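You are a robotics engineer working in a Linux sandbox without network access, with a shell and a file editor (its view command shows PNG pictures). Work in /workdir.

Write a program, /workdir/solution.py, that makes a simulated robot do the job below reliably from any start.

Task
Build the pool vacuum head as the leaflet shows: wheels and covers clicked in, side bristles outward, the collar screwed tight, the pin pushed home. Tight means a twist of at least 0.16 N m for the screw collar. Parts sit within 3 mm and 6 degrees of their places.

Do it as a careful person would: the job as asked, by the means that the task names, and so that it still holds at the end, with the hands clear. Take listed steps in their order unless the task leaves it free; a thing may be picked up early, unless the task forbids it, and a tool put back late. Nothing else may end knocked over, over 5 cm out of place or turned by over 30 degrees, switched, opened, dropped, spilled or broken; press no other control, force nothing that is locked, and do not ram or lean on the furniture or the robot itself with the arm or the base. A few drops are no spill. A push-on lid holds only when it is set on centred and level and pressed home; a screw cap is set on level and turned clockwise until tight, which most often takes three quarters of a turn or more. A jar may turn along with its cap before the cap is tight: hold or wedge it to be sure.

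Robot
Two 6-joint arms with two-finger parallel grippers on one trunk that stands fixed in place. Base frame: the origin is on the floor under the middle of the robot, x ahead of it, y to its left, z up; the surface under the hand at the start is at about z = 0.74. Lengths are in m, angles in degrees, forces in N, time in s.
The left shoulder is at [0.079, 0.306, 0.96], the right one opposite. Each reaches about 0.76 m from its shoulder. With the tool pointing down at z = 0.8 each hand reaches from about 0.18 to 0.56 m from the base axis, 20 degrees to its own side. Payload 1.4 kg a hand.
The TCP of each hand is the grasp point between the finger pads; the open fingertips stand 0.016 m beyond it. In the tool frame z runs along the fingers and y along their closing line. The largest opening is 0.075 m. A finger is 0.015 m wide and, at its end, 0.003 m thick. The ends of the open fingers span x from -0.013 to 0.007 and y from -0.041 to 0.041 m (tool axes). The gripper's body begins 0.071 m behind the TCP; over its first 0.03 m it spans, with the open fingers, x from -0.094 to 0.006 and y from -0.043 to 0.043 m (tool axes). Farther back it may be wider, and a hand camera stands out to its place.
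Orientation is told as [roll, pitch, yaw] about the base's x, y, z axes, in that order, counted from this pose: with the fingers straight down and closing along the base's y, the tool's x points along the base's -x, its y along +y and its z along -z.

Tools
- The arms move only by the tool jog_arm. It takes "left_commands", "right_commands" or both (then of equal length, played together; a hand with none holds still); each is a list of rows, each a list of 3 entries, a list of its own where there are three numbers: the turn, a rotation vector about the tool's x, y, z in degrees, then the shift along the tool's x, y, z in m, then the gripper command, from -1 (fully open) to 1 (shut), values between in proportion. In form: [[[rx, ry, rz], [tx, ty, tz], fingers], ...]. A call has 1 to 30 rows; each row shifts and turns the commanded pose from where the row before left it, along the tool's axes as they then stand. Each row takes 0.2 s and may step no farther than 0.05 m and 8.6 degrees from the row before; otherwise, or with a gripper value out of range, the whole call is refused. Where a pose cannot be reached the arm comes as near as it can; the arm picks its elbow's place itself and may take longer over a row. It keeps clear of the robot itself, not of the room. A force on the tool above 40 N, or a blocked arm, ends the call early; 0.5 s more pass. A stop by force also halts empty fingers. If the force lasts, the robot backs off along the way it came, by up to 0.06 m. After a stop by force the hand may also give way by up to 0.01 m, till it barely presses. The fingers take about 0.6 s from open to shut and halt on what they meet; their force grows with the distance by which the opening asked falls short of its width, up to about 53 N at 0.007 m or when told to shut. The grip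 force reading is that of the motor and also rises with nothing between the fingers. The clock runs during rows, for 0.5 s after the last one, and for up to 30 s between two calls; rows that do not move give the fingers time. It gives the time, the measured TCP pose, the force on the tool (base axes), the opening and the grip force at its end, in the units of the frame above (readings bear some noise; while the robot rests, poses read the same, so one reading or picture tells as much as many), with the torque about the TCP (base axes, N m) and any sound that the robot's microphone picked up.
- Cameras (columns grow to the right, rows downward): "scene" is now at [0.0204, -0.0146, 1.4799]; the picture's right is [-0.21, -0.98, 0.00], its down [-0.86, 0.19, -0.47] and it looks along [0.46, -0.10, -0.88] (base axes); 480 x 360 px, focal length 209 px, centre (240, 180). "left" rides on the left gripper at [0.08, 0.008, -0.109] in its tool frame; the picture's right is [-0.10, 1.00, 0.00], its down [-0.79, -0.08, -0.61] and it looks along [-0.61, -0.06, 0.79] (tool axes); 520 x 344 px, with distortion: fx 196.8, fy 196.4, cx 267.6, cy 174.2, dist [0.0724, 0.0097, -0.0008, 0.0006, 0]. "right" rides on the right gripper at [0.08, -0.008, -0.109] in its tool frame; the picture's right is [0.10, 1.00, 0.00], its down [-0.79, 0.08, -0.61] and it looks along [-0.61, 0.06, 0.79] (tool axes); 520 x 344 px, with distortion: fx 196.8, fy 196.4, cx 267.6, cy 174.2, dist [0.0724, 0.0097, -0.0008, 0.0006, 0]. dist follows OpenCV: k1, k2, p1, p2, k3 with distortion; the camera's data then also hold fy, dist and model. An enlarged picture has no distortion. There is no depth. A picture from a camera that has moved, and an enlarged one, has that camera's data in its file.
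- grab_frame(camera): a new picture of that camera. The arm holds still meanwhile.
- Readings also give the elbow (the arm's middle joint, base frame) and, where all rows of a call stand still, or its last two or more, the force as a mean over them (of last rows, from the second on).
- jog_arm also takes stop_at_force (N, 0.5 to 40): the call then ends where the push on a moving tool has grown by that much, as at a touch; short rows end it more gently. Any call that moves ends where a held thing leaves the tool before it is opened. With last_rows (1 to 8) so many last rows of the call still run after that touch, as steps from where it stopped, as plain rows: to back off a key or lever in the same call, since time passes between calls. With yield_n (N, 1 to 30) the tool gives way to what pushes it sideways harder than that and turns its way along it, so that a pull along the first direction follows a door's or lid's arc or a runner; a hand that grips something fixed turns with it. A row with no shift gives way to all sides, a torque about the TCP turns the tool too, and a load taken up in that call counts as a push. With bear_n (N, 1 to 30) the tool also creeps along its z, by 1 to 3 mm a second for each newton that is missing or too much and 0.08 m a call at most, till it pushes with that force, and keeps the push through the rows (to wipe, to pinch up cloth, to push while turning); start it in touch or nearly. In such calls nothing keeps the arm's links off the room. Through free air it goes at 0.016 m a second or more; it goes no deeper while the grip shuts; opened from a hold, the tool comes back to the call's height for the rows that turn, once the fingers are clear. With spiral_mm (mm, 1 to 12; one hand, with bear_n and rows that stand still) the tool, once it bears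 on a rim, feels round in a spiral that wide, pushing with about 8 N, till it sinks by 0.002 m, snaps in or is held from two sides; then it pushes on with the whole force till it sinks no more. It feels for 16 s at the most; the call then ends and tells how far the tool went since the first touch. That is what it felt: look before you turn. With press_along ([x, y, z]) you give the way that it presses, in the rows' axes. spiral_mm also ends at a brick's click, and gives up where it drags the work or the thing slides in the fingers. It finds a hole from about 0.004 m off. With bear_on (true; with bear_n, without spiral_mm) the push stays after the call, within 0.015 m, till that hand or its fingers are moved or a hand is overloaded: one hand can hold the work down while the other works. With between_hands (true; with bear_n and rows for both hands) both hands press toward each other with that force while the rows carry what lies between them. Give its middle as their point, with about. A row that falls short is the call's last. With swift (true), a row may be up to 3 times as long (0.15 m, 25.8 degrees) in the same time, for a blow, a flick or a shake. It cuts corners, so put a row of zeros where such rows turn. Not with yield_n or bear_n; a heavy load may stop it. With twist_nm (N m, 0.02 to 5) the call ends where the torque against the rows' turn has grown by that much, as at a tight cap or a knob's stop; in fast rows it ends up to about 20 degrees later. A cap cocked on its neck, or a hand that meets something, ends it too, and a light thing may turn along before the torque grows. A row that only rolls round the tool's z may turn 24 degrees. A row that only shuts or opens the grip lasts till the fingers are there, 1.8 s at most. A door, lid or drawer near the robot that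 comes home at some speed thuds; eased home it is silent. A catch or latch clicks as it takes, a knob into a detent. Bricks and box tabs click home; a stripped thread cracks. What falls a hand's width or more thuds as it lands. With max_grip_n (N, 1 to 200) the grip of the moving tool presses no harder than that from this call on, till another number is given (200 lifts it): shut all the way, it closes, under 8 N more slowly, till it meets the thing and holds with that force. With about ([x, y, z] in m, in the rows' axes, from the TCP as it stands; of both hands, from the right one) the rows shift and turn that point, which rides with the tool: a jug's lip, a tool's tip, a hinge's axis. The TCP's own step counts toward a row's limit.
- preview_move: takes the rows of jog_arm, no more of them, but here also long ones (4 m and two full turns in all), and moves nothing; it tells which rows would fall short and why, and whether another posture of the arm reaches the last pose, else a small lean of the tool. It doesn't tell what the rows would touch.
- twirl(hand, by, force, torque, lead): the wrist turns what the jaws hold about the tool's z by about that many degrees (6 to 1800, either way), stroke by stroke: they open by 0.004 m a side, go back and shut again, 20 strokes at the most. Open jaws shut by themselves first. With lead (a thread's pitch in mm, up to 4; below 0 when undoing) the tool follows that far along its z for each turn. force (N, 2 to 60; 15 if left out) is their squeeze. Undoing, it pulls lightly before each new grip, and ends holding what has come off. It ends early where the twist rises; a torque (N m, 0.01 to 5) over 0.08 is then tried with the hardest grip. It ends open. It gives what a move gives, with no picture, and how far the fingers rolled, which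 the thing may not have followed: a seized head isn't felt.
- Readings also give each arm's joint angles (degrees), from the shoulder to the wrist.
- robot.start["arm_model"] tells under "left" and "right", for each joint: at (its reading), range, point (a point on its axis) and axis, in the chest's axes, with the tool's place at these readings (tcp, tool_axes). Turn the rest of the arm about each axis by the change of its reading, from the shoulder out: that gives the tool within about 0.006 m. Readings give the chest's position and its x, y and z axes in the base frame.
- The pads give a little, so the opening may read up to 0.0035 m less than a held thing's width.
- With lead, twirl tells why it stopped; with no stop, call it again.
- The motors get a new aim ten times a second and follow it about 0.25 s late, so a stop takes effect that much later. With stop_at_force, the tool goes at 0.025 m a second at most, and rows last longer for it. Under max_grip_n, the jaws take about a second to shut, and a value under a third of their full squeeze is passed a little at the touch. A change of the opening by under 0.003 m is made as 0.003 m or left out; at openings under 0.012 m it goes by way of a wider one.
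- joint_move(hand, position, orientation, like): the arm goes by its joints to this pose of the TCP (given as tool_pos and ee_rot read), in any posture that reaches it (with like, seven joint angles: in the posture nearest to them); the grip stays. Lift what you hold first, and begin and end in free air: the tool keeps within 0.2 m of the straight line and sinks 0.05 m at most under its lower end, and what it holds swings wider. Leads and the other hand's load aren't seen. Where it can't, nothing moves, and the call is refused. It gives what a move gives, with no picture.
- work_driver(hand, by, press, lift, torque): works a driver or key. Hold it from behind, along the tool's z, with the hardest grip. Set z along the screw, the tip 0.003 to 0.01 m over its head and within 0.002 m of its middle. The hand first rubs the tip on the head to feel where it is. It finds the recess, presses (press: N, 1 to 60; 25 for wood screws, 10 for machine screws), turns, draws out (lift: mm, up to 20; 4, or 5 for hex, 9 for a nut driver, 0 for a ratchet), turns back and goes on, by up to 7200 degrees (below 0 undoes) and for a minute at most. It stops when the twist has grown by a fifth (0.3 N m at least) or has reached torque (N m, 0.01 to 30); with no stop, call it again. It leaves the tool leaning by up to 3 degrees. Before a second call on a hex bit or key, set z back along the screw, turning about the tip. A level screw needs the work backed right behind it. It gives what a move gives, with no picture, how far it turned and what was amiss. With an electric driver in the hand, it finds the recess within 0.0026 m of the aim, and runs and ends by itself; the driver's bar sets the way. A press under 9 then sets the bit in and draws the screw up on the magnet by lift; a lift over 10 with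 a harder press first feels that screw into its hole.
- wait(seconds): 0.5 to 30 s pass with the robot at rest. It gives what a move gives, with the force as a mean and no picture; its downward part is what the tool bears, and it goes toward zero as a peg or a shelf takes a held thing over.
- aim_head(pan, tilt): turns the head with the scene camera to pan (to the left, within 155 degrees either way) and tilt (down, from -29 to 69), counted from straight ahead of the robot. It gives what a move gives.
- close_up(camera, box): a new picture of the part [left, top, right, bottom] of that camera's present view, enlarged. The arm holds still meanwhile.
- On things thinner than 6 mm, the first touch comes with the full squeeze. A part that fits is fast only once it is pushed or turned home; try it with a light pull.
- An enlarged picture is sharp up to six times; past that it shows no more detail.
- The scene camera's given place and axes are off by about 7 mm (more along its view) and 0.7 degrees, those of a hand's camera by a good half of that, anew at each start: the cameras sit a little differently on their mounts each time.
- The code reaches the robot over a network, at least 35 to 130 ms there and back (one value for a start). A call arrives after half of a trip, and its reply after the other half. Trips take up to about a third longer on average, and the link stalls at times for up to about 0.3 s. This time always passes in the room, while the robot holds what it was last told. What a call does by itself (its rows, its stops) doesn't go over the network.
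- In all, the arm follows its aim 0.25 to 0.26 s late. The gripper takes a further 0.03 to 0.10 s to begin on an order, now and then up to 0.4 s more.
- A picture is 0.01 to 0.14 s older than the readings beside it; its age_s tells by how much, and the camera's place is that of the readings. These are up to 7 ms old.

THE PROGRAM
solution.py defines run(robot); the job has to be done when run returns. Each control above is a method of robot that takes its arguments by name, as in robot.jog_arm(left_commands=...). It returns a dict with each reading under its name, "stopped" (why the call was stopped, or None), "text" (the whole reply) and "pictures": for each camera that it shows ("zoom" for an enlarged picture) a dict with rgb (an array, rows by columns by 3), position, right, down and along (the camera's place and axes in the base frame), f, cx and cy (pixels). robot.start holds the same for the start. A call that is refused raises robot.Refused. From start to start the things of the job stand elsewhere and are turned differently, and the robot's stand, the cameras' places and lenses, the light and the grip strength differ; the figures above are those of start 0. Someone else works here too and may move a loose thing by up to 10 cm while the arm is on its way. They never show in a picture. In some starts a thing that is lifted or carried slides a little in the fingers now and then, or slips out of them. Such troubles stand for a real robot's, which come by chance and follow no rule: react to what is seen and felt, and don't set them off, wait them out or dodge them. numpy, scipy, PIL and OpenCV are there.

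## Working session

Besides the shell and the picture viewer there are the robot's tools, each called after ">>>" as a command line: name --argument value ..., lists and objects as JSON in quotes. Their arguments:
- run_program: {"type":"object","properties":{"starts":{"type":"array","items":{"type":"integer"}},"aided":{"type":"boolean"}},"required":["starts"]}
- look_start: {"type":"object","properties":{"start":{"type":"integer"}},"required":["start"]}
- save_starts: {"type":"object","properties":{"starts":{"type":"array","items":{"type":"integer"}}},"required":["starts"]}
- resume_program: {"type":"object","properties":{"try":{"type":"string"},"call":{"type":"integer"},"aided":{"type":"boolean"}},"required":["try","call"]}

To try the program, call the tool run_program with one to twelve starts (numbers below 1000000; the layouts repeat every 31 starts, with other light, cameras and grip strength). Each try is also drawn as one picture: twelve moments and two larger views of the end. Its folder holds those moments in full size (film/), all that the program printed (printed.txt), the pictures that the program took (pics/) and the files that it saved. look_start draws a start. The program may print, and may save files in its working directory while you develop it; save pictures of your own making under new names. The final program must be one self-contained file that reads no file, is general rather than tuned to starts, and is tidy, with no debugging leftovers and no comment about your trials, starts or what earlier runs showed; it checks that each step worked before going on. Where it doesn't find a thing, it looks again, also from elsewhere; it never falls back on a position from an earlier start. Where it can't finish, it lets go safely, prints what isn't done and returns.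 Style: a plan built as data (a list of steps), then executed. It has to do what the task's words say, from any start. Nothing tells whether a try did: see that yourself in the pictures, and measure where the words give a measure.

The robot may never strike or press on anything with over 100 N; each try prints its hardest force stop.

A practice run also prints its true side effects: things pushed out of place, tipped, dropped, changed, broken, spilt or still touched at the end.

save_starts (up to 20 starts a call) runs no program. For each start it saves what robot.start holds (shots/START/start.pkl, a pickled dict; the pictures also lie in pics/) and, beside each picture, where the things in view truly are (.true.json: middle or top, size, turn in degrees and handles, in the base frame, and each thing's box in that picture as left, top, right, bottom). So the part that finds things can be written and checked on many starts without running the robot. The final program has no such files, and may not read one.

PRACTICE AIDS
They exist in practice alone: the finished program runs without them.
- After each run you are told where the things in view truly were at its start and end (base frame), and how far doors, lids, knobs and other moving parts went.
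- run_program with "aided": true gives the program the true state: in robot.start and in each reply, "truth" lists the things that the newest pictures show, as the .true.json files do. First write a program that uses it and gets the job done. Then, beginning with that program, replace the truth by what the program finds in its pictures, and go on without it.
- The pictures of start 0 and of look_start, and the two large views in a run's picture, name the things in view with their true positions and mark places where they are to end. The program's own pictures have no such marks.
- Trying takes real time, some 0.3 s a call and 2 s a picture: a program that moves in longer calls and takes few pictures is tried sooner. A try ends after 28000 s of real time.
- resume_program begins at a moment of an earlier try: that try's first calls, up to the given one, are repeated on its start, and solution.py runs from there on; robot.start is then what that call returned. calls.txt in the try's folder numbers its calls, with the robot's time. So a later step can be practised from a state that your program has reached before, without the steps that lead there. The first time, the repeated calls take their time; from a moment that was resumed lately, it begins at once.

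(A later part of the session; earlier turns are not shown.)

```bash
cd /workdir; cat src/h_steps.py; cat src/d_arm.py
```

```text
# ---------------------------------------------------------------- the steps

class Job(Worker):
    def get_ready(self):
        if self.bench.deck is None:
            self.clear_view()
        self.survey()
        note('missing', [k.name for k in self.unseen()])  # DEV
        for arm in self.arms[::-1]:
            if len(arm.calibration.views) < 5:
                self.calibrate(arm)
        self.sweep()

    def free_seat(self, kind):
        """Of the seats that are still empty, the one farthest from the parts."""
        bench = self.bench
        middle = np.mean([t.T for t in bench.loose if t.kind is kind] or [bench.deck], 0)
        seats = [S for S in kind.seats if not any(t.kind is kind and apart(t.T, S) < 0.01 for t in bench.fitted)]
        return max(seats, key=lambda S: apart(bench.deck @ S, middle))

    def fetch(self, kind, seat):
        """Takes one of the loose parts of that kind, and gives its route."""
        for _ in range(4):
            route, things = Route(self.bench, self.arms, kind, seat), [t for t in self.bench.loose if t.kind is kind]
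            things = [t for t in things if t.askew] or things
            if not things:
                raise Lost(f'no {kind.name} is in sight')
            thing = route.choose(things)
            if np.isfinite(route.pick(thing)[0]):
                self.take(route, thing)
                return route
            self.make_room(route, thing)
        raise Trouble(f'the {kind.name} is out of reach')

    def bring(self, kind):
        """Brings one part of that kind to a seat, if need be by way of the table."""
        if self.hold and self.kind is not kind:
            self.put_down()
        seat, afresh = self.free_seat(kind), bool(self.hold)
        route = Route(self.bench, self.arms, kind, seat) if self.hold else self.fetch(kind, seat)
        for _ in range(6):
            tool, at_seat = route.place(self.arm, self.hold, afresh)
            note('place', at_seat, tool[:3, 3] * 1e3, 'q', self.arm.calibration.joints(tool) / DEG)  # DEV
            if at_seat:
                self.hush()
                return SEATINGS.get(kind, Seating)(self, seat, tool).run()
            self.set_down(tool)
            self.take(route, self.bench.loose[-1])
            afresh = False
        raise Trouble(f'the {kind.name} could not be brought to its seat')

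    def mount(self, kind, count):
        """Sees to it that so many parts of that kind are home, going by the last one's click or else by its looks."""
        bench = self.bench
        if sum(t.kind is kind for t in bench.fitted) < count:
            self.bring(kind)
        part = bench.fitted[-1]
        for _ in range(3):
            if kind.clicks and self.clicked():
                return
            T = self.sight_fitted(part)
            miss, inward = offset(part.T, T), np.array(kind.inward)
            high, aside = -miss[:3] @ inward / MM, norm(np.cross(miss[:3], inward)) / MM
            askew = aside > 1.8 or norm(np.cross(miss[3:], inward)) > 5 * DEG
            if askew and kind is not PIN or high > (kind.gates[-1][0] - 2.2 if len(kind.pushes) > 1 else kind.proud):
                bench.fitted.remove(part)
                bench.loose.append(Thing(kind, bench.deck @ T, askew=True))
                raise Trouble(f'the {kind.name} is not in its seat')
            if high < kind.proud and not kind.clicks:
                return
            self.tamp(part, high)
        raise Trouble(f'the {kind.name} does not go home')

    def last_fitted(self, kind):
        """The part that was fitted last; it is fitted anew if it has come off."""
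        if self.bench.fitted[-1].kind is not kind:
            self.mount(kind, 1)
        return self.bench.fitted[-1]

    def poke_pin(self, pin, short):
        """Pushes the pin on with the backs of the shut fingers."""
        bench, way = self.bench, np.array(PIN.inward)
        holds = pinches((0, -16.7, -1.5), 0, [90], (39, 42, 45))
        behind = shifted(pin.T, -way * (short + 8 * MM))
        arm, (tool,) = best_hold(self.arms, self.arm, [bench.deck @ behind], holds, Relief(bench.obstacles(pin)))
        tool = inv(bench.deck) @ tool
        self.reach_on_deck(arm, tool, 0)
        with suppress(Halted):
            arm.line(bench.deck @ shifted(tool, way * (short + 12 * MM)), 1.5 * DEG, learn=False)
            note('poke', offset(tool, inv(bench.deck) @ arm.T)[:3] / MM - way * (short / MM + 8))  # DEV
            arm.press(bench.deck[:3, :3] @ way * 3, FINGERTIPS)
            note('poke press', offset(tool, inv(bench.deck) @ arm.T)[:3] / MM - way * (short / MM + 8))  # DEV
        arm.relax()
        arm.line(bench.deck @ tool)
        arm.rise(0.04)

    def squeeze_pin(self, short):
        """Squeezes the pin on, with one finger on its head and one behind the post that stops it."""
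        bench = self.bench
        grip = pinches((55, -4.6 - short / MM / 2, 42), 61, [0], [39])[0].tool
        arm = min(self.arms, key=lambda a: reach_cost(a, (bench.deck @ grip)[None], [0 * UP])[0] + (a is not self.arm))
        self.use(arm)
        arm.prepare(WIDEST)
        self.travel(shifted(bench.deck @ grip, UP * 0.04))
        for height in (0.012, 0):
            arm.line(shifted(bench.deck @ grip, UP * height))
            self.settle(shifted(bench.deck @ grip, UP * height), 1)
        note('squeeze at', offset(grip, inv(bench.deck) @ arm.T) / np.repeat([MM, DEG], 3), np.array(arm.reply[arm.side + '_wrist_force']))  # DEV
        for force in (10, 25):
            arm.shut(force)
            note('squeeze', force, 'w %.1f' % (arm.opening * 1e3), arm.reply[arm.side + '_grasp_force'])  # DEV
        home = 52.5 * MM < arm.opening < 54.8 * MM
        arm.open(arm.opening + 7 * MM)
        arm.rise(0.04)
        return home

    def pin_shortfall(self, pin):
        self.go_to_view((self.bench.deck @ pin.T)[:3, 3], (0.22, 0.26, 0.3), along=unit([0, 0.4, -1]))
        return (pin.T - self.sight_fitted(pin))[1, 3]

    def push_pin(self):
        """Pushes the pin till it is seen to be home. If it sticks, the deck would slide, so then it is squeezed."""
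        pin = self.last_fitted(PIN)
        short = self.pin_shortfall(pin)
        for squeeze in (False, False, True, False, True):
            if not squeeze or short > 14 * MM:
                self.poke_pin(pin, short)
            elif self.squeeze_pin(short):
                return
            short = self.pin_shortfall(pin)
            if short < 1.8 * MM:
                return
        raise Trouble('the pin does not go home')

    def screw_collar(self):
        """Turns the collar clockwise, stroke by stroke, till it is down and resists."""
        bench, collar = self.bench, self.last_fitted(COLLAR)
        poses = [bench.deck @ pose(collar.T[:3, 3] + UP * 4 * MM, rz(a * DEG)) for a in range(120, -121, -10)]
        arm, tools = best_hold(self.arms, self.arm, poses, COLLAR.pinches, Relief(bench.obstacles(collar)), (11, 9, 7))
        tools, width = inv(bench.deck) @ tools, COLLAR.pinches[0].width + 12 * MM
        self.reach_on_deck(arm, tools[0], width)
        for _ in range(30):
            self.settle(bench.deck @ tools[0], 1.5)
            arm.shut(COLLAR.squeeze)
            q0, d0 = arm.T, bench.deck  # DEV
            if abs(arm.opening - COLLAR.pinches[0].width) > 3 * MM:
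                arm.open(width)
                raise Trouble('the fingers did not shut on the collar as they should')
            path, tight = [arm.calibration.joints(bench.deck @ shifted(T, -UP * 3 * MM)) for T in tools], False
            try:
                arm.follow(path[1:], 2.5 * DEG, learn=False, twist_nm=0.35)
            except Halted:
                tight = any(arm.resists(np.sign(path[-1] - path[0])[5]) for _ in range(3))
            note('stroke', _, tight, 'w %.1f' % (arm.opening * 1e3), offset(q0, arm.T) / np.repeat([MM, DEG], 3), np.round(arm.reply[arm.side + '_moment'], 2).tolist(), np.array(arm.reply[arm.side + '_wrist_force']))  # DEV
            arm.relax(2)
            arm.open(width)
            reached = np.argmin([angle((inv(bench.deck @ T) @ arm.T)[:3, :3]) for T in tools])
            arm.follow([arm.calibration.joints(bench.deck @ T) for T in tools[max(0, reached - 1)::-1]])
            high = (self.sight_fitted(collar) - collar.T)[2, 3]
            note('deck moved', offset(d0, bench.deck) / np.repeat([MM, DEG], 3))  # DEV
            if tight and high < 2 * MM:
                return arm.rise(0.04)
        raise Trouble('the collar does not get tight')

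    def recover(self, trouble):
        """Gets the hand clear after a step has failed, and finds again what is lost."""
        if self.arm:
            with suppress(Lost):
                self.check_grip()
            with suppress(Halted):
                if not self.hold:
                    self.arm.open(max(self.arm.opening, 0.03))
                self.arm.rise(max(0.01, min(0.06, TABLE + 0.16 - self.arm.T[2, 3])))
        fallen, self.fallen = self.fallen, None
        if fallen and trouble:
            self.find_fallen(*fallen)
        if trouble and self.bench.deck is not None and (self.unseen() or isinstance(trouble, Lost) and not fallen):
            self.survey()
            self.sweep()

    def attempt(self, action, *arguments):
        """Does a step, in several tries if need be; gives what is amiss if none succeeds."""
        trouble, self.vain_sweeps = None, 0
        for _ in range(10):
            if self.vain_sweeps > 2:
                break
            try:
                if trouble:
                    self.recover(trouble)
                return action(self, *arguments)
            except Exception as error:
                trouble = error
                note('TROUBLE', repr(error), '' if isinstance(error, Trouble) else __import__('traceback').format_exc())  # DEV
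        return trouble

    def give_up(self):
        """Sets down what the hand holds, and takes the hands clear."""
        with suppress(Trouble, self.robot.Refused):
            self.recover(None)
            if self.hold:
                self.put_down()
            self.park()


def plan():
    steps = [('find the parts and calibrate the arms', Job.get_ready)]
    for kind in PARTS:
        count = len(kind.seats)
        steps += [(f'fit the {kind.name}' + f' no. {n}' * (count > 1), Job.mount, kind, n) for n in range(1, count + 1)]
        steps += [('screw the collar tight', Job.screw_collar)] * (kind is COLLAR)
    return steps + [('push the pin home', Job.push_pin), ('take the hands clear', Job.park)]


def run(robot):
    job, steps = Job(robot), plan()
    for i, (name, *step) in enumerate(steps):
        trouble = job.attempt(*step)
        if trouble:
            job.give_up()
            print(f'Could not {name}: {trouble}.')
            print('Not done:', '; '.join(step[0] for step in steps[i:-1]))
            return
    print('The vacuum head is built.')


# ---------------------------------------------------------------- the arms

JOINTS = [0, 1, 3, 4, 5, 6]
STIFFNESS = np.array([80.0, 80, 80, 10, 10, 10])
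MIDDLE = np.array([30, 35, 80, 60, 90, 0]) * DEG
PARKED = np.array([-105, 0, 105, 70, 90, 0]) * DEG
PLAY = 0.18 * DEG                                       # of the turntable, to either side
STRAIGHTEST = 15 * DEG                                  # that the elbow is let be
WIDEST = 75 * MM


class Trouble(Exception):
    """Something did not go as it should; the step may be tried again."""


class Lost(Trouble):
    """A thing is not where it should be, on the table or in the hand."""


class Halted(Trouble):
    """The robot ended a move early."""


class Chain:
    """An arm's joints: a turntable, three hinges in one plane and a wrist whose two axes cross."""

    def __init__(self, model, chest):
        q = np.radians(model['at'])[JOINTS]
        points, axes = np.array(model['point'])[JOINTS] + chest, np.array(model['axis'])[JOINTS]
        self.limits = np.radians(model['range'])[JOINTS].T
        self.mirror = -np.sign(axes[0, 2])
        self.root = np.array([*points[0, :2], points[1, 2]])
        wrist = points[4] + axes[4] * (axes[4] @ (points[5] - points[4]))
        links = np.diff([self.root, *points[1:4], wrist], axis=0) @ rz(-self.mirror * q[0])[:, ::2]
        self.stub, self.lengths = links[0, 0], np.hypot(*links[1:].T)
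        self.bend = np.arctan2(*links[2]) - q[1] - q[2]
        self.tcp = np.array(model['tool_axes']) @ (np.array(model['tcp']) + chest - wrist)

    def spans(self, q, longer=0):
        """The three links as vectors in the arm's plane."""
        a = np.cumsum(q[1:4]) + [0, self.bend, 0]
        return np.array([np.sin(a), 0 * a, np.cos(a)]).T * (self.lengths + longer)[:, None]

    def levers(self, q):
        """How far out from each hinge the hand's weight hangs."""
        out = self.spans(q)[:, 0] * [1, 1, 1.7]
        return np.r_[0, np.cumsum(out[::-1])[::-1], 0, 0]

    def frames(self, q, longer=0):
        A = rz(-self.mirror * q[0])
        points = self.root + np.cumsum([[self.stub, 0, 0], *self.spans(q, longer)], axis=0) @ A.T
        B = A @ ry(q[1:4].sum() - np.pi)
        return points, A, B, B @ rx(self.mirror * (q[4] - np.pi / 2))

    def fk(self, q, longer=0):
        points, _, _, C = self.frames(q, longer)
        R = C @ rz(self.mirror * q[5]) @ DOWN
        return pose(points[3] + R @ self.tcp, R)

    def jacobian(self, q, at=np.zeros(3)):
        """How the joints shift a point of the tool's frame, and turn the tool."""
        points, A, B, C = self.frames(q)
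        axes = np.array([-self.mirror * UP, A[:, 1], A[:, 1], A[:, 1], self.mirror * B[:, 0], self.mirror * C[:, 2]])
        return np.hstack([np.cross(axes, apply(self.fk(q), at) - [self.root, *points, points[3]]), axes]).T

    def ik(self, T, bent=0.0):
        """Joint angles for one pose or many. A pose that is too far out for an elbow that stays so much bent is
        drawn in, and the elbow's angle then tells by how much it falls short."""
        x, y, z = np.moveaxis(T[..., :3, 3] - T[..., :3, :3] @ self.tcp - self.root, -1, 0)
        heading, M = np.arctan2(y, x), np.moveaxis(T[..., :3, :3] @ DOWN, (-1, -2), (1, 0))
        out, across = np.cos(heading) * M[0] + np.sin(heading) * M[1], np.cos(heading) * M[1] - np.sin(heading) * M[0]
        pitch = np.arctan2(out[2], M[2, 2]) + np.pi
        a, b, c = self.lengths
        r, z = np.hypot(x, y) - self.stub - c * np.sin(pitch), z - c * np.cos(pitch)
        short = np.maximum(0, r - np.sqrt(np.maximum(0, a * a + b * b + 2 * a * b * np.cos(bent) - z * z)))
        r = r - short
        elbow = np.arccos(np.clip((r * r + z * z - a * a - b * b) / (2 * a * b), -1, 1))
        shoulder = np.arctan2(r, z) - np.arctan2(b * np.sin(elbow), a + b * np.cos(elbow))
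        return np.stack([-self.mirror * heading, shoulder, elbow - self.bend - 10 * short,
                         pitch - shoulder - elbow + self.bend,
                         np.pi / 2 - self.mirror * np.arcsin(np.clip(across[2], -1, 1)),
                         self.mirror * np.arctan2(across[0], across[1])], -1)

    def bounds(self):
        low, high = self.limits[0] + 2 * DEG, self.limits[1] - 2 * DEG
        low[2], low[4], high[4] = max(low[2], STRAIGHTEST - self.bend), max(low[4], 25 * DEG), min(high[4], 155 * DEG)
        return low, high

    def leeway(self, q):
        """How far the tightest joint is from its end."""
        low, high = self.bounds()
        return np.minimum(q - low, high - q).min(-1)


class Calibration:
    """Where the tool truly is for given joint readings, learnt from views of the deck."""
    SPREAD = np.repeat([3 * DEG, 0.02, 0.04, 4 * MM, 10 * MM, 1.5 * DEG, 4 * MM, 1.5 * DEG, 0.08 * DEG],
                       [6, 6, 6, 3, 3, 3, 3, 3, 1])

    def __init__(self, chain):
        self.chain, self.views = chain, []
        self.use(np.zeros(len(self.SPREAD)))

    def use(self, values):
        self.values, e = values, values * self.SPREAD
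        self.zero, self.scale, self.sag = e[:18].reshape(3, 6)
        self.longer = e[18:21]
        self.base = pose(self.chain.root + e[21:24], rot(e[24:27])) @ pose(-self.chain.root)
        self.tool = pose(e[27:30], rot(e[30:33]))
        self.play = (e[33] - PLAY) * np.eye(6)[0]

    def pose(self, q, strain=0):
        q = q + self.zero + self.scale * (q - MIDDLE) + self.play * strain + self.sag * self.chain.levers(q)
        return self.base @ self.chain.fk(q, self.longer) @ self.tool

    def rough_joints(self, T):
        q = self.chain.ik(inv(self.base) @ T @ inv(self.tool), STRAIGHTEST)
        return q - self.zero - self.scale * (q - MIDDLE) - self.sag * self.chain.levers(MIDDLE)

    def joints(self, T, strain=0):
        """The readings at which the tool is at T, or as near as the arm gets."""
        wanted = self.rough_joints(T)
        q = np.clip(wanted, *self.chain.bounds())
        for _ in range(4):
            q = np.clip(q + wanted - self.rough_joints(self.pose(q, strain)), *self.chain.bounds())
        return q

    def learn(self, q, strain, T):
        def misfit(values):
            self.use(values)
            misses = [offset(self.pose(q, strain), T) for q, strain, T in self.views]
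            return np.r_[(misses / np.repeat([0.6 * MM, 0.17 * DEG], 3)).ravel(), values]
        self.views.append((q, strain, T))
        self.use(least_squares(misfit, self.values, loss='soft_l1', f_scale=2.5, max_nfev=12, ftol=1e-3).x)


class Friction:
    """How far each joint's command must lead for it to come to rest at a place, learnt from every move."""
    YIELD = np.array([0.75, 0.75, 0.75, 0.36, 0.36, 0.36])
    STICKING = np.array([0.3, 0.9, 0.5, 0.45, 0.45, 0.3]) * DEG

    def __init__(self):
        self.terms = np.array([[0] * 6, [0.45, 1.9, 0.9, 1.3, 1.1, 1.0], [0] * 6, [0, 3, 1.5, 0, 0, 0]]).T * DEG
        self.spread = np.tile(np.diag(np.array([0.6, 0.4, 1.5, 1.5]) * DEG) ** 2, (6, 1, 1))
        self.sticking = np.array([self.STICKING] * 2)

    @staticmethod
    def features(way, levers):
        out = levers - [0, 0.4, 0.25, 0, 0, 0]
        return np.array([np.ones(6), way, out, way * out]).T

    def lead(self, way, levers):
        return (self.terms * self.features(way, levers)).sum(1)

    def learn(self, way, levers, lead):
        self.spread += np.diag(np.array([0.03, 0.02, 0.02, 0.02]) * DEG) ** 2
        for j, x in enumerate(self.features(way, levers)):
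            if way[j]:
                gain = self.spread[j] @ x / (x @ self.spread[j] @ x + (0.1 * DEG) ** 2)
                self.terms[j] += gain * np.clip(lead[j] - self.terms[j] @ x, -1.5 * DEG, 1.5 * DEG)
                self.spread[j] -= np.outer(gain, x @ self.spread[j])

    def kick(self, turns):
        """How far beyond its lead a command must go, for one row, to turn each joint by so much."""
        return np.sign(turns) * np.where(turns > 0, *self.sticking) + turns / self.YIELD

    def learn_kick(self, turns, got):
        short = np.clip(np.sign(turns) * (turns - got) / self.YIELD, -DEG, DEG)
        self.sticking += 0.25 * short * [turns > 0, turns < 0]
        self.sticking = np.clip(self.sticking, self.STICKING - 0.8 * DEG, self.STICKING + 0.8 * DEG)


class Arm:
    def __init__(self, robot, side):
        self.robot, self.side = robot, side
        self.chain = Chain(robot.start['arm_model'][side], np.array(robot.start['chest position']))
        self.calibration, self.friction = Calibration(self.chain), Friction()
        self.lens = robot.start['pictures'][side]
        self.sounds, self.fingers, self.load = '', -1.0, 0.0
        self.q, self.strain = np.zeros(6), 0.0          # strain: at which side of its play the turntable is
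        self.take(robot.start)
        self.aim, self.sent = self.q, self.chain.fk(self.q)
        self.mount = inv(self.chain.fk(self.q)) @ given_pose(self.lens)

    def take(self, reply):
        position, turn, self.opening = (reply[f'{self.side}_{key}'] for key in ('tool_pos', 'ee_rot', 'gripper_width'))
        q = self.chain.ik(pose(position, Rotation.from_euler('xyz', turn, degrees=True).as_matrix() @ DOWN))
        self.q, self.strain, self.reply = q, np.clip(self.strain + (q - self.q)[0] / PLAY, -1, 1), reply
        self.listen(reply)
        dev_reply(self, reply)  # DEV

    def listen(self, reply):
        self.sounds += str(reply.get('heard') or '')
        if reply.get('heard'): note('HEARD', reply['heard'])  # DEV

    @property
    def T(self):
        return self.calibration.pose(self.q, self.strain)

    def picture(self, around=None, zoom=2.2):
        """The camera's whole view, or the part around a point, enlarged."""
        camera, size = self.T @ self.mount, np.array(self.lens['rgb'].shape[1::-1])
        box, distance = [2, 0, size[0] - 2, size[1]], (camera[2, 3] - TABLE) / max(0.6, -camera[2, 2])
        if around is not None:
            point = apply(inv(camera), around)
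            u = point[:2] / max(0.05, point[2])
            u = u * (1 + self.lens['dist'][0] * (u @ u)) * self.lens['f'] + [self.lens['cx'], self.lens['cy']]
            corner = np.clip(u - size / zoom / 2, 0, size - size / zoom)
            box = np.r_[corner, corner + size / zoom]
        reply = self.robot.close_up(camera=self.side, box=[int(v) for v in box])
        self.listen(reply)
        return Picture(reply['pictures']['zoom'], camera, distance)

    def send(self, aims, **options):
        """Commands these joint angles, one a row. The robot rounds rows, so each makes up for the one before."""
        rows = []
        for self.aim in np.clip(aims, self.chain.limits[0] + 0.005, self.chain.limits[1] - 0.005):
            goal = self.chain.fk(self.aim)
            step = offset(self.sent, goal)
            for left in range(int(max(norm(step[3:]) / (8.4 * DEG), norm(step[:3]) / 0.049)) + 1, 0, -1):
                shift, turn = offset(pose(), inv(self.sent) @ goal).reshape(2, 3) / left
                rows.append([np.round(turn / DEG, 2).tolist(), np.round(shift, 4).tolist(), self.fingers])
                self.sent = self.sent @ pose(rows[-1][1], rot(np.radians(rows[-1][0])))
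        for i in range(0, len(rows), 30):
            self.take(self.robot.jog_arm(**{f'{self.side}_commands': rows[i:i + 30]}, **options))
            reason = self.reply['stopped'] or next((key for key in self.reply if 'out of reach' in key), None)
            if reason:
                self.aim = self.q + self.lead(np.zeros(6), self.q)
                self.resume()
                raise Halted(reason)

    def sag(self, q):
        return self.chain.jacobian(q)[2] * self.load / STIFFNESS

    def lead(self, way, q):
        return self.friction.lead(way, self.chain.levers(q)) + self.sag(q)

    def follow(self, path, pace=4 * DEG, moving=None, learn=True, **options):
        """Goes through these joint angles, comes to rest at the last and slackens, so that no joint creeps on.
        Joints that hardly move are left alone."""
        path = np.vstack([self.q, path])
        along = np.r_[0, np.cumsum(abs(np.diff(path, axis=0)).max(1) + 1e-9)]
        left = np.cumsum(np.r_[0, np.minimum(pace, np.array([0.5, 1.2, 2.3]) * DEG), [pace] * int(along[-1] / pace)])
        stops = np.r_[0, along[-1] - left[left < along[-1]][::-1]]
        Q = np.array([np.interp(stops, along, joint) for joint in path.T]).T
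        way, ways = np.zeros(6), []
        for i in range(len(Q) - 1):
            ahead = Q[min(i + 3, len(Q) - 1)] - Q[i]
            way = np.where(abs(ahead) > 0.15 * DEG, np.sign(ahead), np.where(way, way, np.sign(Q[-1] - Q[i])))
            ways.append(way)
        moving = np.ptp(Q, axis=0) > 0.3 * DEG if moving is None else moving
        aims = [Q[0] + self.lead(0.8 * ways[0], Q[0])] + [q + self.lead(way, q) for q, way in zip(Q[1:], ways)]
        slack = np.where(moving, Q[-1], self.q) + self.lead(np.zeros(6), Q[-1])
        self.send([*np.where(moving, aims + aims[-1:] * 2, self.aim), slack], **options)
        way = way * (moving & (way * (self.q - Q[max(0, len(Q) - 5)]) > 0.7 * DEG) & learn)
        dev_move(self, path, way, aims[-1])  # DEV
        self.friction.learn(way, self.chain.levers(self.q), aims[-1] - self.q - self.sag(self.q))

    def line(self, T, pace=3 * DEG, learn=True):
        """Moves the tool straight to T."""
        start = self.T
        step = offset(start, T)
        n = int(max(norm(step[:3]) / 0.015, norm(step[3:]) / (5 * DEG))) + 1
        turns = self.calibration.joints(T, self.strain) - self.q
        moving = abs(turns) > 0.3 * DEG
        strain = np.sign(turns[0]) if moving[0] else self.strain
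        path = [self.calibration.joints(moved(start, step * i / n), strain) for i in range(1, n + 1)]
        self.follow(np.where(moving, path, self.q), pace, moving, learn)

    def corrections(self, T, at, joints):
        """The turns of these joints that bring a point of the tool to its place in T; with the last joint, the
        tool's heading too. Also how fast each joint moves the point."""
        now, rows = self.T, [0, 1, 2, 5][:len(joints)]
        lever = np.array([1, 1, 1, 0.04, 0.04, 0.04])
        J = (self.chain.jacobian(self.q, at) * lever[:, None])[rows]
        miss = (np.r_[apply(T, at) - apply(now, at), offset(now, T)[3:]] * lever)[rows]
        turns = np.zeros(6)
        turns[joints] = np.linalg.lstsq(J[:, joints], miss, rcond=0.02)[0]
        return turns, np.linalg.norm(J, axis=0)

    def nudge(self, turns):
        """Turns joints by small angles. A steady pull would make them jump, so they get a short kick."""
        if turns[:3].any():
            turns = turns * (np.arange(6) < 3)
        far = abs(turns) > np.array([0.3, 1.1, 1.1, 1.1, 1.1, 1.1]) * DEG
        if far.any():
            return self.follow(self.q + turns * far, 1.2 * DEG, far, learn=False)
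        start = self.q
        slack, kick = (start + self.lead(way, start) for way in (np.zeros(6), np.sign(turns)))
        self.send([slack, kick + self.friction.kick(turns), slack, slack])
        self.friction.learn_kick(turns, self.q - start)
        dev_kick(self, turns, start)  # DEV

    def trim(self, T, at, tolerance, joints=(1, 3, 4, 5), later=0):
        """Brings a point of the tool to its place in T, but for some turns that are left for later."""
        for _ in range(12):
            turns, levers = self.corrections(T, at, list(joints))
            off = abs(turns - later) * levers > tolerance
            if not off.any():
                break
            self.nudge((turns - later) * off)
        note('trim', _, (turns - later) * levers * 1e3)  # DEV

    def press(self, force, at, beyond=np.zeros(3), rows=6):
        """Pushes with that force (base axes) at a point of the tool, having gone on by `beyond`."""
        J = self.chain.jacobian(self.q, at)
        goal = self.q + np.linalg.solve(J, np.r_[beyond, 0, 0, 0])
        torque = J[:3].T @ force
        way = np.clip(torque / STIFFNESS / (2 * DEG), -1, 1) * [1, 1, 1, 0, 0, 0]
        self.send([*np.linspace(self.aim, goal + torque / STIFFNESS + self.lead(way, goal), rows + 1)[1:]])

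    def resists(self, way):
        """Whether the last joint, turned that way, stays put under a twist of about 0.3 N m."""
        start, last = self.q, np.arange(6) == 5
        self.send([start + self.lead(way * last, start) + way * last * a * DEG for a in (0.9, 1.8, 2.6, 2.6, 2.6)])
        note('resists', (self.q - start) / DEG, np.round(self.reply[self.side + '_moment'], 2).tolist())  # DEV
        return way * (self.q - start)[5] < 0.9 * DEG

    def relax(self, rows=3):
        self.send(np.linspace(self.aim, self.q + self.lead(np.zeros(6), self.q), rows + 1)[1:])

    def rise(self, height):
        self.line(shifted(self.T, UP * height), learn=False)

    def prepare(self, width):
        """Has the fingers open that wide during the next move."""
        self.fingers = float(np.clip(1 - 2 * width / WIDEST, -1, 1))

    def open(self, width):
        self.prepare(width)
        self.send([self.aim] * 3)

    def shut(self, squeeze):
        self.fingers = 1.0
        self.send([self.aim] * 5, max_grip_n=squeeze)

    def resume(self):
        """Gives the robot the commanded pose anew, as rows only tell it changes."""
        self.sent = self.chain.fk(self.aim)
        turn = Rotation.from_matrix(self.sent[:3, :3] @ DOWN).as_euler('xyz', degrees=True)
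        with suppress(self.robot.Refused):
            self.take(self.robot.joint_move(hand=self.side, position=list(self.sent[:3, 3]), orientation=list(turn),
                                            like=list(np.insert(self.aim / DEG, 2, 0))))
```

```bash
cd /workdir; cat dev/hooks.py; cat dev/x21.py; cat dev/x24.py; cat dev/full.py; cat tools/lg.sh
```

```text
import pickle, time, traceback, os
np.set_printoptions(precision=1, suppress=True, linewidth=220)
DEV = dict(moves=[], fits=[], decks=[], t=0, n=0, keys=set(), log=None, calls=0)
def note(*a):
    if DEV['log'] is None: DEV['log'] = open('log.txt', 'w')
    print('%4d %5.0f' % (DEV['calls'], DEV['t']), *a, file=DEV['log'], flush=True)
def dev_reply(arm, r):
    DEV['t'] = r['time']
    new = set(r) - DEV['keys']; DEV['keys'] |= set(r)
    if new and len(new) < 6: note('KEYS', {k: str(r[k])[:150] for k in new})
    if r.get('stopped'): note('STOPPED', r['stopped'], '|', r['text'][:300].replace('\n', ' '))
def dev_move(arm, path, way, peak):
    DEV['moves'].append(dict(t=DEV['t'], side=arm.side, q0=path[0], goal=path[-1], q=arm.q, aim=peak, way=way, load=arm.load))
def dev_kick(arm, turns, start): DEV.setdefault('kicks', []).append(dict(t=DEV['t'], side=arm.side, turns=turns, got=arm.q - start, q=start, st=arm.friction.sticking.copy(), load=arm.load))
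def dev_pic(pic): return dict(jpg=cv2.imencode('.jpg', pic.rgb, [1, 95])[1], f=pic.f, c=pic.centre, cam=pic.T, d=pic.distance)
def dev_deck(bench, pics, hand, reach):
    w = DEV['w']; K = {id(k.shape): k.name for k in PARTS}
    DEV['decks'].append(dict(n=DEV['n'] + 1, t=DEV['t'], pics=[dev_pic(p) for p in pics], tool=hand[0][1], w=w.arm.opening, held=[(K[id(s)], T) for s, T in hand[1:]], reach=reach, deck=bench.deck, side=w.arm.side,
                             fitted=[(t.kind.name, t.T) for t in bench.fitted], q=w.arm.q, strain=w.arm.strain, mount=w.arm.mount, load=w.arm.load))
def dev_fit(stage, name, q, T, pic=None, shape=None, others=(), extra=None):
    if pic is None: return
    DEV['n'] += 1; os.makedirs('ov', exist_ok=True); im = pic.rgb.copy()
    for p in visible(shape, T, pic, others, 6)[1]: cv2.circle(im, tuple(np.round(p * 16).astype(int)), 8, (255, 0, 0), -1, cv2.LINE_AA, 4)
    cv2.putText(im, '%d %s %s %s' % (DEV['n'], stage, name, np.round(q, 2).tolist()), (3, 14), 0, .5, (0, 255, 0), 1)
    cv2.imwrite('ov/%03d_%s_%s.jpg' % (DEV['n'], stage, name), im[..., ::-1])
    if stage != 'deck': note('   fit', DEV['n'], stage, name, np.round(q, 2).tolist(), T[:3, 3] * 1e3)
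    if stage in ('inspect', 'held', 'seated'):
        DEV['fits'].append(dict(n=DEV['n'], stage=stage, name=name, q=q, T=T, jpg=cv2.imencode('.jpg', pic.rgb, [1, 93])[1], f=pic.f, c=pic.centre, cam=pic.T, tool=others[0][1], w=DEV['w'].arm.opening, deck=DEV['w'].bench.deck, extra=extra))
class Counting:
    def __init__(s, robot): s.r = robot; s.start = robot.start; s.Refused = robot.Refused
    def __getattr__(s, k):
        def f(**kw):
            DEV['calls'] += 1
            return getattr(s.r, k)(**kw)
        return f
def dev_state(w, name, step):
    S = dict(calls=DEV['calls'], step=step, arms=[{k: getattr(a, k) for k in ('aim', 'q', 'mount', 'fingers', 'load', 'opening', 'strain')} | dict(cal=a.calibration.values, views=a.calibration.views, fr=(a.friction.terms, a.friction.spread)) for a in w.arms],
             arm=w.arm and w.arm.side, deck=w.bench.deck, middle=w.bench.middle, loose=[(t.kind.name, t.T) for t in w.bench.loose], fitted=[(t.kind.name, t.T) for t in w.bench.fitted],
             start={k: v for k, v in DEV['start'].items() if k not in ('pictures', 'text', 'truth')} | dict(pictures={k: dict(v, rgb=v['rgb'].shape) for k, v in DEV['start']['pictures'].items()}))
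    os.makedirs('state', exist_ok=True); pickle.dump(S, open('state/%s.pkl' % name, 'wb')); note('STATE', name)
def dev_restore(robot, S):
    now = robot.start; st = S['start']; robot.start = DEV['start'] = dict(st, pictures={k: dict(v, rgb=np.zeros(v['rgb'], np.uint8)) for k, v in st['pictures'].items()})
    w = DEV['w'] = Job(robot); K = {k.name: k for k in PARTS + [TRAY, STAND]}
    for a, s in zip(w.arms, S['arms']):
        for k in ('aim', 'q', 'mount', 'fingers', 'load', 'opening', 'strain'): setattr(a, k, s[k])
        a.sent = a.chain.fk(a.aim); a.calibration.use(s['cal']); a.calibration.views = s['views']; a.friction.terms, a.friction.spread = s['fr']
        if a.side == S['arm']: w.arm = a
    b = w.bench; b.deck, b.middle = S['deck'], S['middle']; b.loose = [Thing(K[n], T) for n, T in S['loose']]; b.fitted = [Thing(K[n], T) for n, T in S['fitted']]
    DEV['calls'] = S['calls']; w.step = S['step']
    return w
def dev_save():
    pickle.dump(dict(moves=DEV['moves'], fits=DEV['fits'], decks=DEV['decks'], kicks=DEV.get('kicks'), views=DEV.get('views'), wides=DEV.get('wides')), open('data.pkl', 'wb'))
def dev_claim(tag):
    for k in range(99):
        try: os.close(os.open('/tmp/claim_%s_%d' % (tag, k), os.O_CREAT | os.O_EXCL)); return k
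        except FileExistsError: pass
def dev_run(robot, only=range(99), state=None, go_on=False):
    robot = Counting(robot); DEV['start'] = robot.start; t0 = time.time(); failed = []
    w = DEV['w'] = dev_restore(robot, state) if state else Job(robot)
    try:
        for i, (name, *step) in enumerate(plan()):
            if state and i <= state['step'] or i not in only or {18: 17, 20: 19}.get(i) in failed: continue
            note('STEP', i, name, 'real %.0f cpu %.0f' % (time.time() - t0, time.process_time()))
            trouble = w.attempt(*step)
            if trouble:
                print('FAILED', name, repr(trouble)); failed += [i] + [20] * (i == 19); w.give_up()
                if not go_on or i == 0: break
            dev_state(w, '%02d' % i, i); dev_save()
    except Exception as e:
        note(traceback.format_exc()); print(repr(e))
    dev_save()
def dev_views(w, kind, T, views):
    b = w.bench
    DEV.setdefault('views', []).append(dict(t=DEV['t'], name=kind.name, T=T, views=[[dev_pic(p) for p in v] for v in views], deck=b.deck, middle=b.middle, truth=DEV.get('truth'),
        fitted=[(t.kind.name, t.T) for t in b.fitted], loose=[(t.kind.name, t.T) for t in b.loose]))
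_suspects = Bench.suspects
def suspects(b, kind, pic, hand):
    DEV.setdefault('wides', []).append(dict(t=DEV['t'], name=kind.name, pic=dev_pic(pic), tool=hand[0][1], w=DEV['w'].arm.opening, deck=b.deck, middle=b.middle, truth=DEV.get('truth'),
        fitted=[(t.kind.name, t.T) for t in b.fitted], loose=[(t.kind.name, t.T) for t in b.loose]))
    return _suspects(b, kind, pic, hand)
Bench.suspects = suspects
RNG = np.random.default_rng(); DROPS = {}
_listen = Arm.listen
def listen(arm, reply):
    if reply.get('truth'): DEV['truth'] = reply['truth']
    _listen(arm, reply)
Arm.listen = listen
_travel = Worker.travel
def travel(w, goal):
    if w.hold and DROPS.get(w.kind.name, 0) > 0 and w.hold.fits and not DEV.get('busy'):
        DROPS[w.kind.name] -= 1; arm, b = w.arm, w.bench; part = w.held(); DEV['busy'] = True
        rel = Relief(b.obstacles()); pts = cloud(w.kind.shape, 8 * MM)
        for _ in range(400):
            deck = RNG.random() < .55; f = RNG.random()
            p = apply(b.deck, np.array([RNG.uniform(-.08, .08), RNG.uniform(-.185, .185), 0])) if deck else part[:3, 3] * f + goal[:3, 3] * (1 - f)
            tilt = RNG.uniform(0, 20 if deck else 60) * DEG; a = RNG.uniform(0, 7)
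            T = pose(p, rot(np.array([np.cos(a), np.sin(a), 0]) * tilt) @ rz(RNG.uniform(-1, 1)) @ part[:3, :3]); T = shifted(T, UP * (RNG.uniform(.015, .045) - rel.gap(apply(T, pts), 2)))
            tool = T @ w.hold.tool
            if T[2, 3] < .87 and np.isfinite(reach_cost(arm, tool[None], [0 * UP, .06 * UP])[0] + crowding_cost(tool[None], w.hold.width, rel)[0]): break
        try: _travel(w, tool)
        finally: DEV['busy'] = False
        note('DROP', w.kind.name, deck, T[:3, 3] * 1e3, 'tilt %.0f' % (tilt / DEG)); width = w.hold.width
        arm.open(width + 8 * MM); arm.open(width + 8 * MM); arm.shut(30); w.check_grip()
    return _travel(w, goal)
Worker.travel = travel
_identify = Bench.identify
def identify(b, kind, point, views):
    ok = _identify(b, kind, point, views); T = b.loose[-1].T if ok else pose(point)
    near = sorted((t for t in DEV.get('truth') or [] if isinstance(t, dict)), key=lambda t: norm(np.array(t.get('middle', t.get('top', [9, 9, 9]))) - T[:3, 3]))[:1]
    note('IDENT', kind.name, ok, T[:3, 3] * 1e3, 'up', np.round(T[2, :3], 2).tolist(), str(near)[:150]); return ok
Bench.identify = identify

class Rubbing(Seating):
    def insist(self):
        gate = self.next_gate(); side = self.bench.deck[:3, :3] @ self.across[np.argmin(gate[1:])]; arm = self.arm
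        arm.press(self.way() * 2.5, self.tip(), self.way() * 2 * MM, 3)
        J = arm.chain.jacobian(arm.q, self.tip())[:3]; n = 56
        wave = np.sin(np.arange(n) * 2 * np.pi / 8) * np.linspace(.8, 3, n)
        arm.send(arm.aim + np.outer(wave, side @ J / STIFFNESS)); arm.relax(2)
class Spiral(Seating):
    def insist(self):
        arm = self.arm
        r = arm.robot.jog_arm(**{arm.side + '_commands': [[[0, 0, 0], [0, 0, 0], arm.fingers]] * 3}, bear_n=5, spiral_mm=2, press_along=list(self.way() @ arm.T[:3, :3]))
        arm.take(r); note('SPIRAL', {k: str(v)[:200] for k, v in r.items() if not k.startswith(('left_', 'right_', 'chest', 'head', 'text', 'truth', 'pictures'))})
        arm.aim = arm.q + arm.lead(np.zeros(6), arm.q); arm.resume()
class ForkTrials:
    def __init__(s, w, seat, tool): s.a = w, seat, tool
    def run(s):
        for trial in range(9):
            self = (Seating, Rubbing, Spiral)[trial % 3](*s.a); note('TRIAL fork', trial); d0 = self.bench.deck; out = []; t0 = DEV['t']
            if trial % 3: self.odds = np.roll(self.odds, RNG.choice([-4, 4], 2), (0, 1))
            self.approach(); self.set_out(self.kind.gates[0])
            for _ in range(8):
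                gate = self.next_gate()
                if gate is None:
                    self.push_home(); self.arm.relax(); self.look(); break
                self.try_gate(gate); out.append(int(gate[0]))
            note('RESULT fork', type(self).__name__, out, '%.1f' % self.standing()[0], self.standing()[1], 'deck', offset(d0, self.bench.deck)[[0, 1, 5]] / [MM, MM, DEG], DEV['t'] - t0)
            self.arm.rise(0.05)
        Seating(*s.a).run()
def run(robot):
    k = dev_claim('x21')
    if k % 5 == 2:
        SEATINGS[FORK] = ForkTrials; steps = [0, 5, 6, 7, 8, 19, 20, 21]
    elif k % 5 in (0, 3):
        steps = [0, 5, 6, 7, 8, 9, 10]; DROPS.update(weight=5, cover=2)
    elif k % 5 == 1:
        steps = [0, 1, 2, 5, 6, 13, 15]; DROPS.update(wheel=2, weight=2, brush=1, ring=1)
    else:
        steps = [0, 5, 16, 17, 19, 20]; DROPS.update(weight=1, swivel=1, collar=1, fork=1, pin=1)
    print('group', k % 5); dev_run(robot, steps, go_on=True)
class Trials:
    def __init__(s, w, seat, tool): s.all = [{FORK: ForkSeating, PIN: PinSeating}[w.kind](w, seat, tool) for _ in range(4 if w.kind is FORK else 3)]
    def run(s):
        for trial, self in enumerate(s.all[:-1]):
            note('TRIAL', self.kind.name, trial); d0 = self.bench.deck; out = []; t0 = DEV['t']
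            if self.kind is FORK or not trial: self.approach()
            self.set_out(self.kind.gates[0])
            for _ in range(6):
                if self.through(): break
                gate = self.next_gate(); self.try_gate(gate); out.append(int(gate[0]))
            if self.through(): self.push_home(); self.arm.relax(); self.look()
            note('RESULT', self.kind.name, out, '%.1f' % self.standing()[0], self.standing()[1], 'deck', offset(d0, self.bench.deck)[[0, 1, 5]] / [MM, MM, DEG], int(DEV['t'] - t0))
            if self.kind is FORK: self.slide(15); self.arm.rise(0.045)
            else: self.arm.shut(50); self.slide(25); self.slide(42); self.look()
        s.all[-1].run()
def run(robot):
    k = dev_claim('x24'); SEATINGS[FORK] = SEATINGS[PIN] = Trials
    if k % 3 == 2:
        poke = Job.poke_pin
        def first(w, pin, short):
            Job.poke_pin = poke; note('SQUEEZE FIRST')
            w.squeeze_pin(short) if short < 14 * MM else poke(w, pin, short)
        Job.poke_pin = first
    dev_run(robot, [0, 5, 6, 7, 8, 16, 19, 20, 21, 22], go_on=True)
def run(robot): dev_run(robot)
#!/bin/bash
# lg.sh run from to [pattern to drop]
awk -v a=$2 -v b=$3 '$2>=a && $2<=b' runs/$1/log.txt | grep -vE "${4:- fit }" | sed -E 's/ +/ /g; s/\[ /[/g; s/\. /.0 /g' | cut -c1-150
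```

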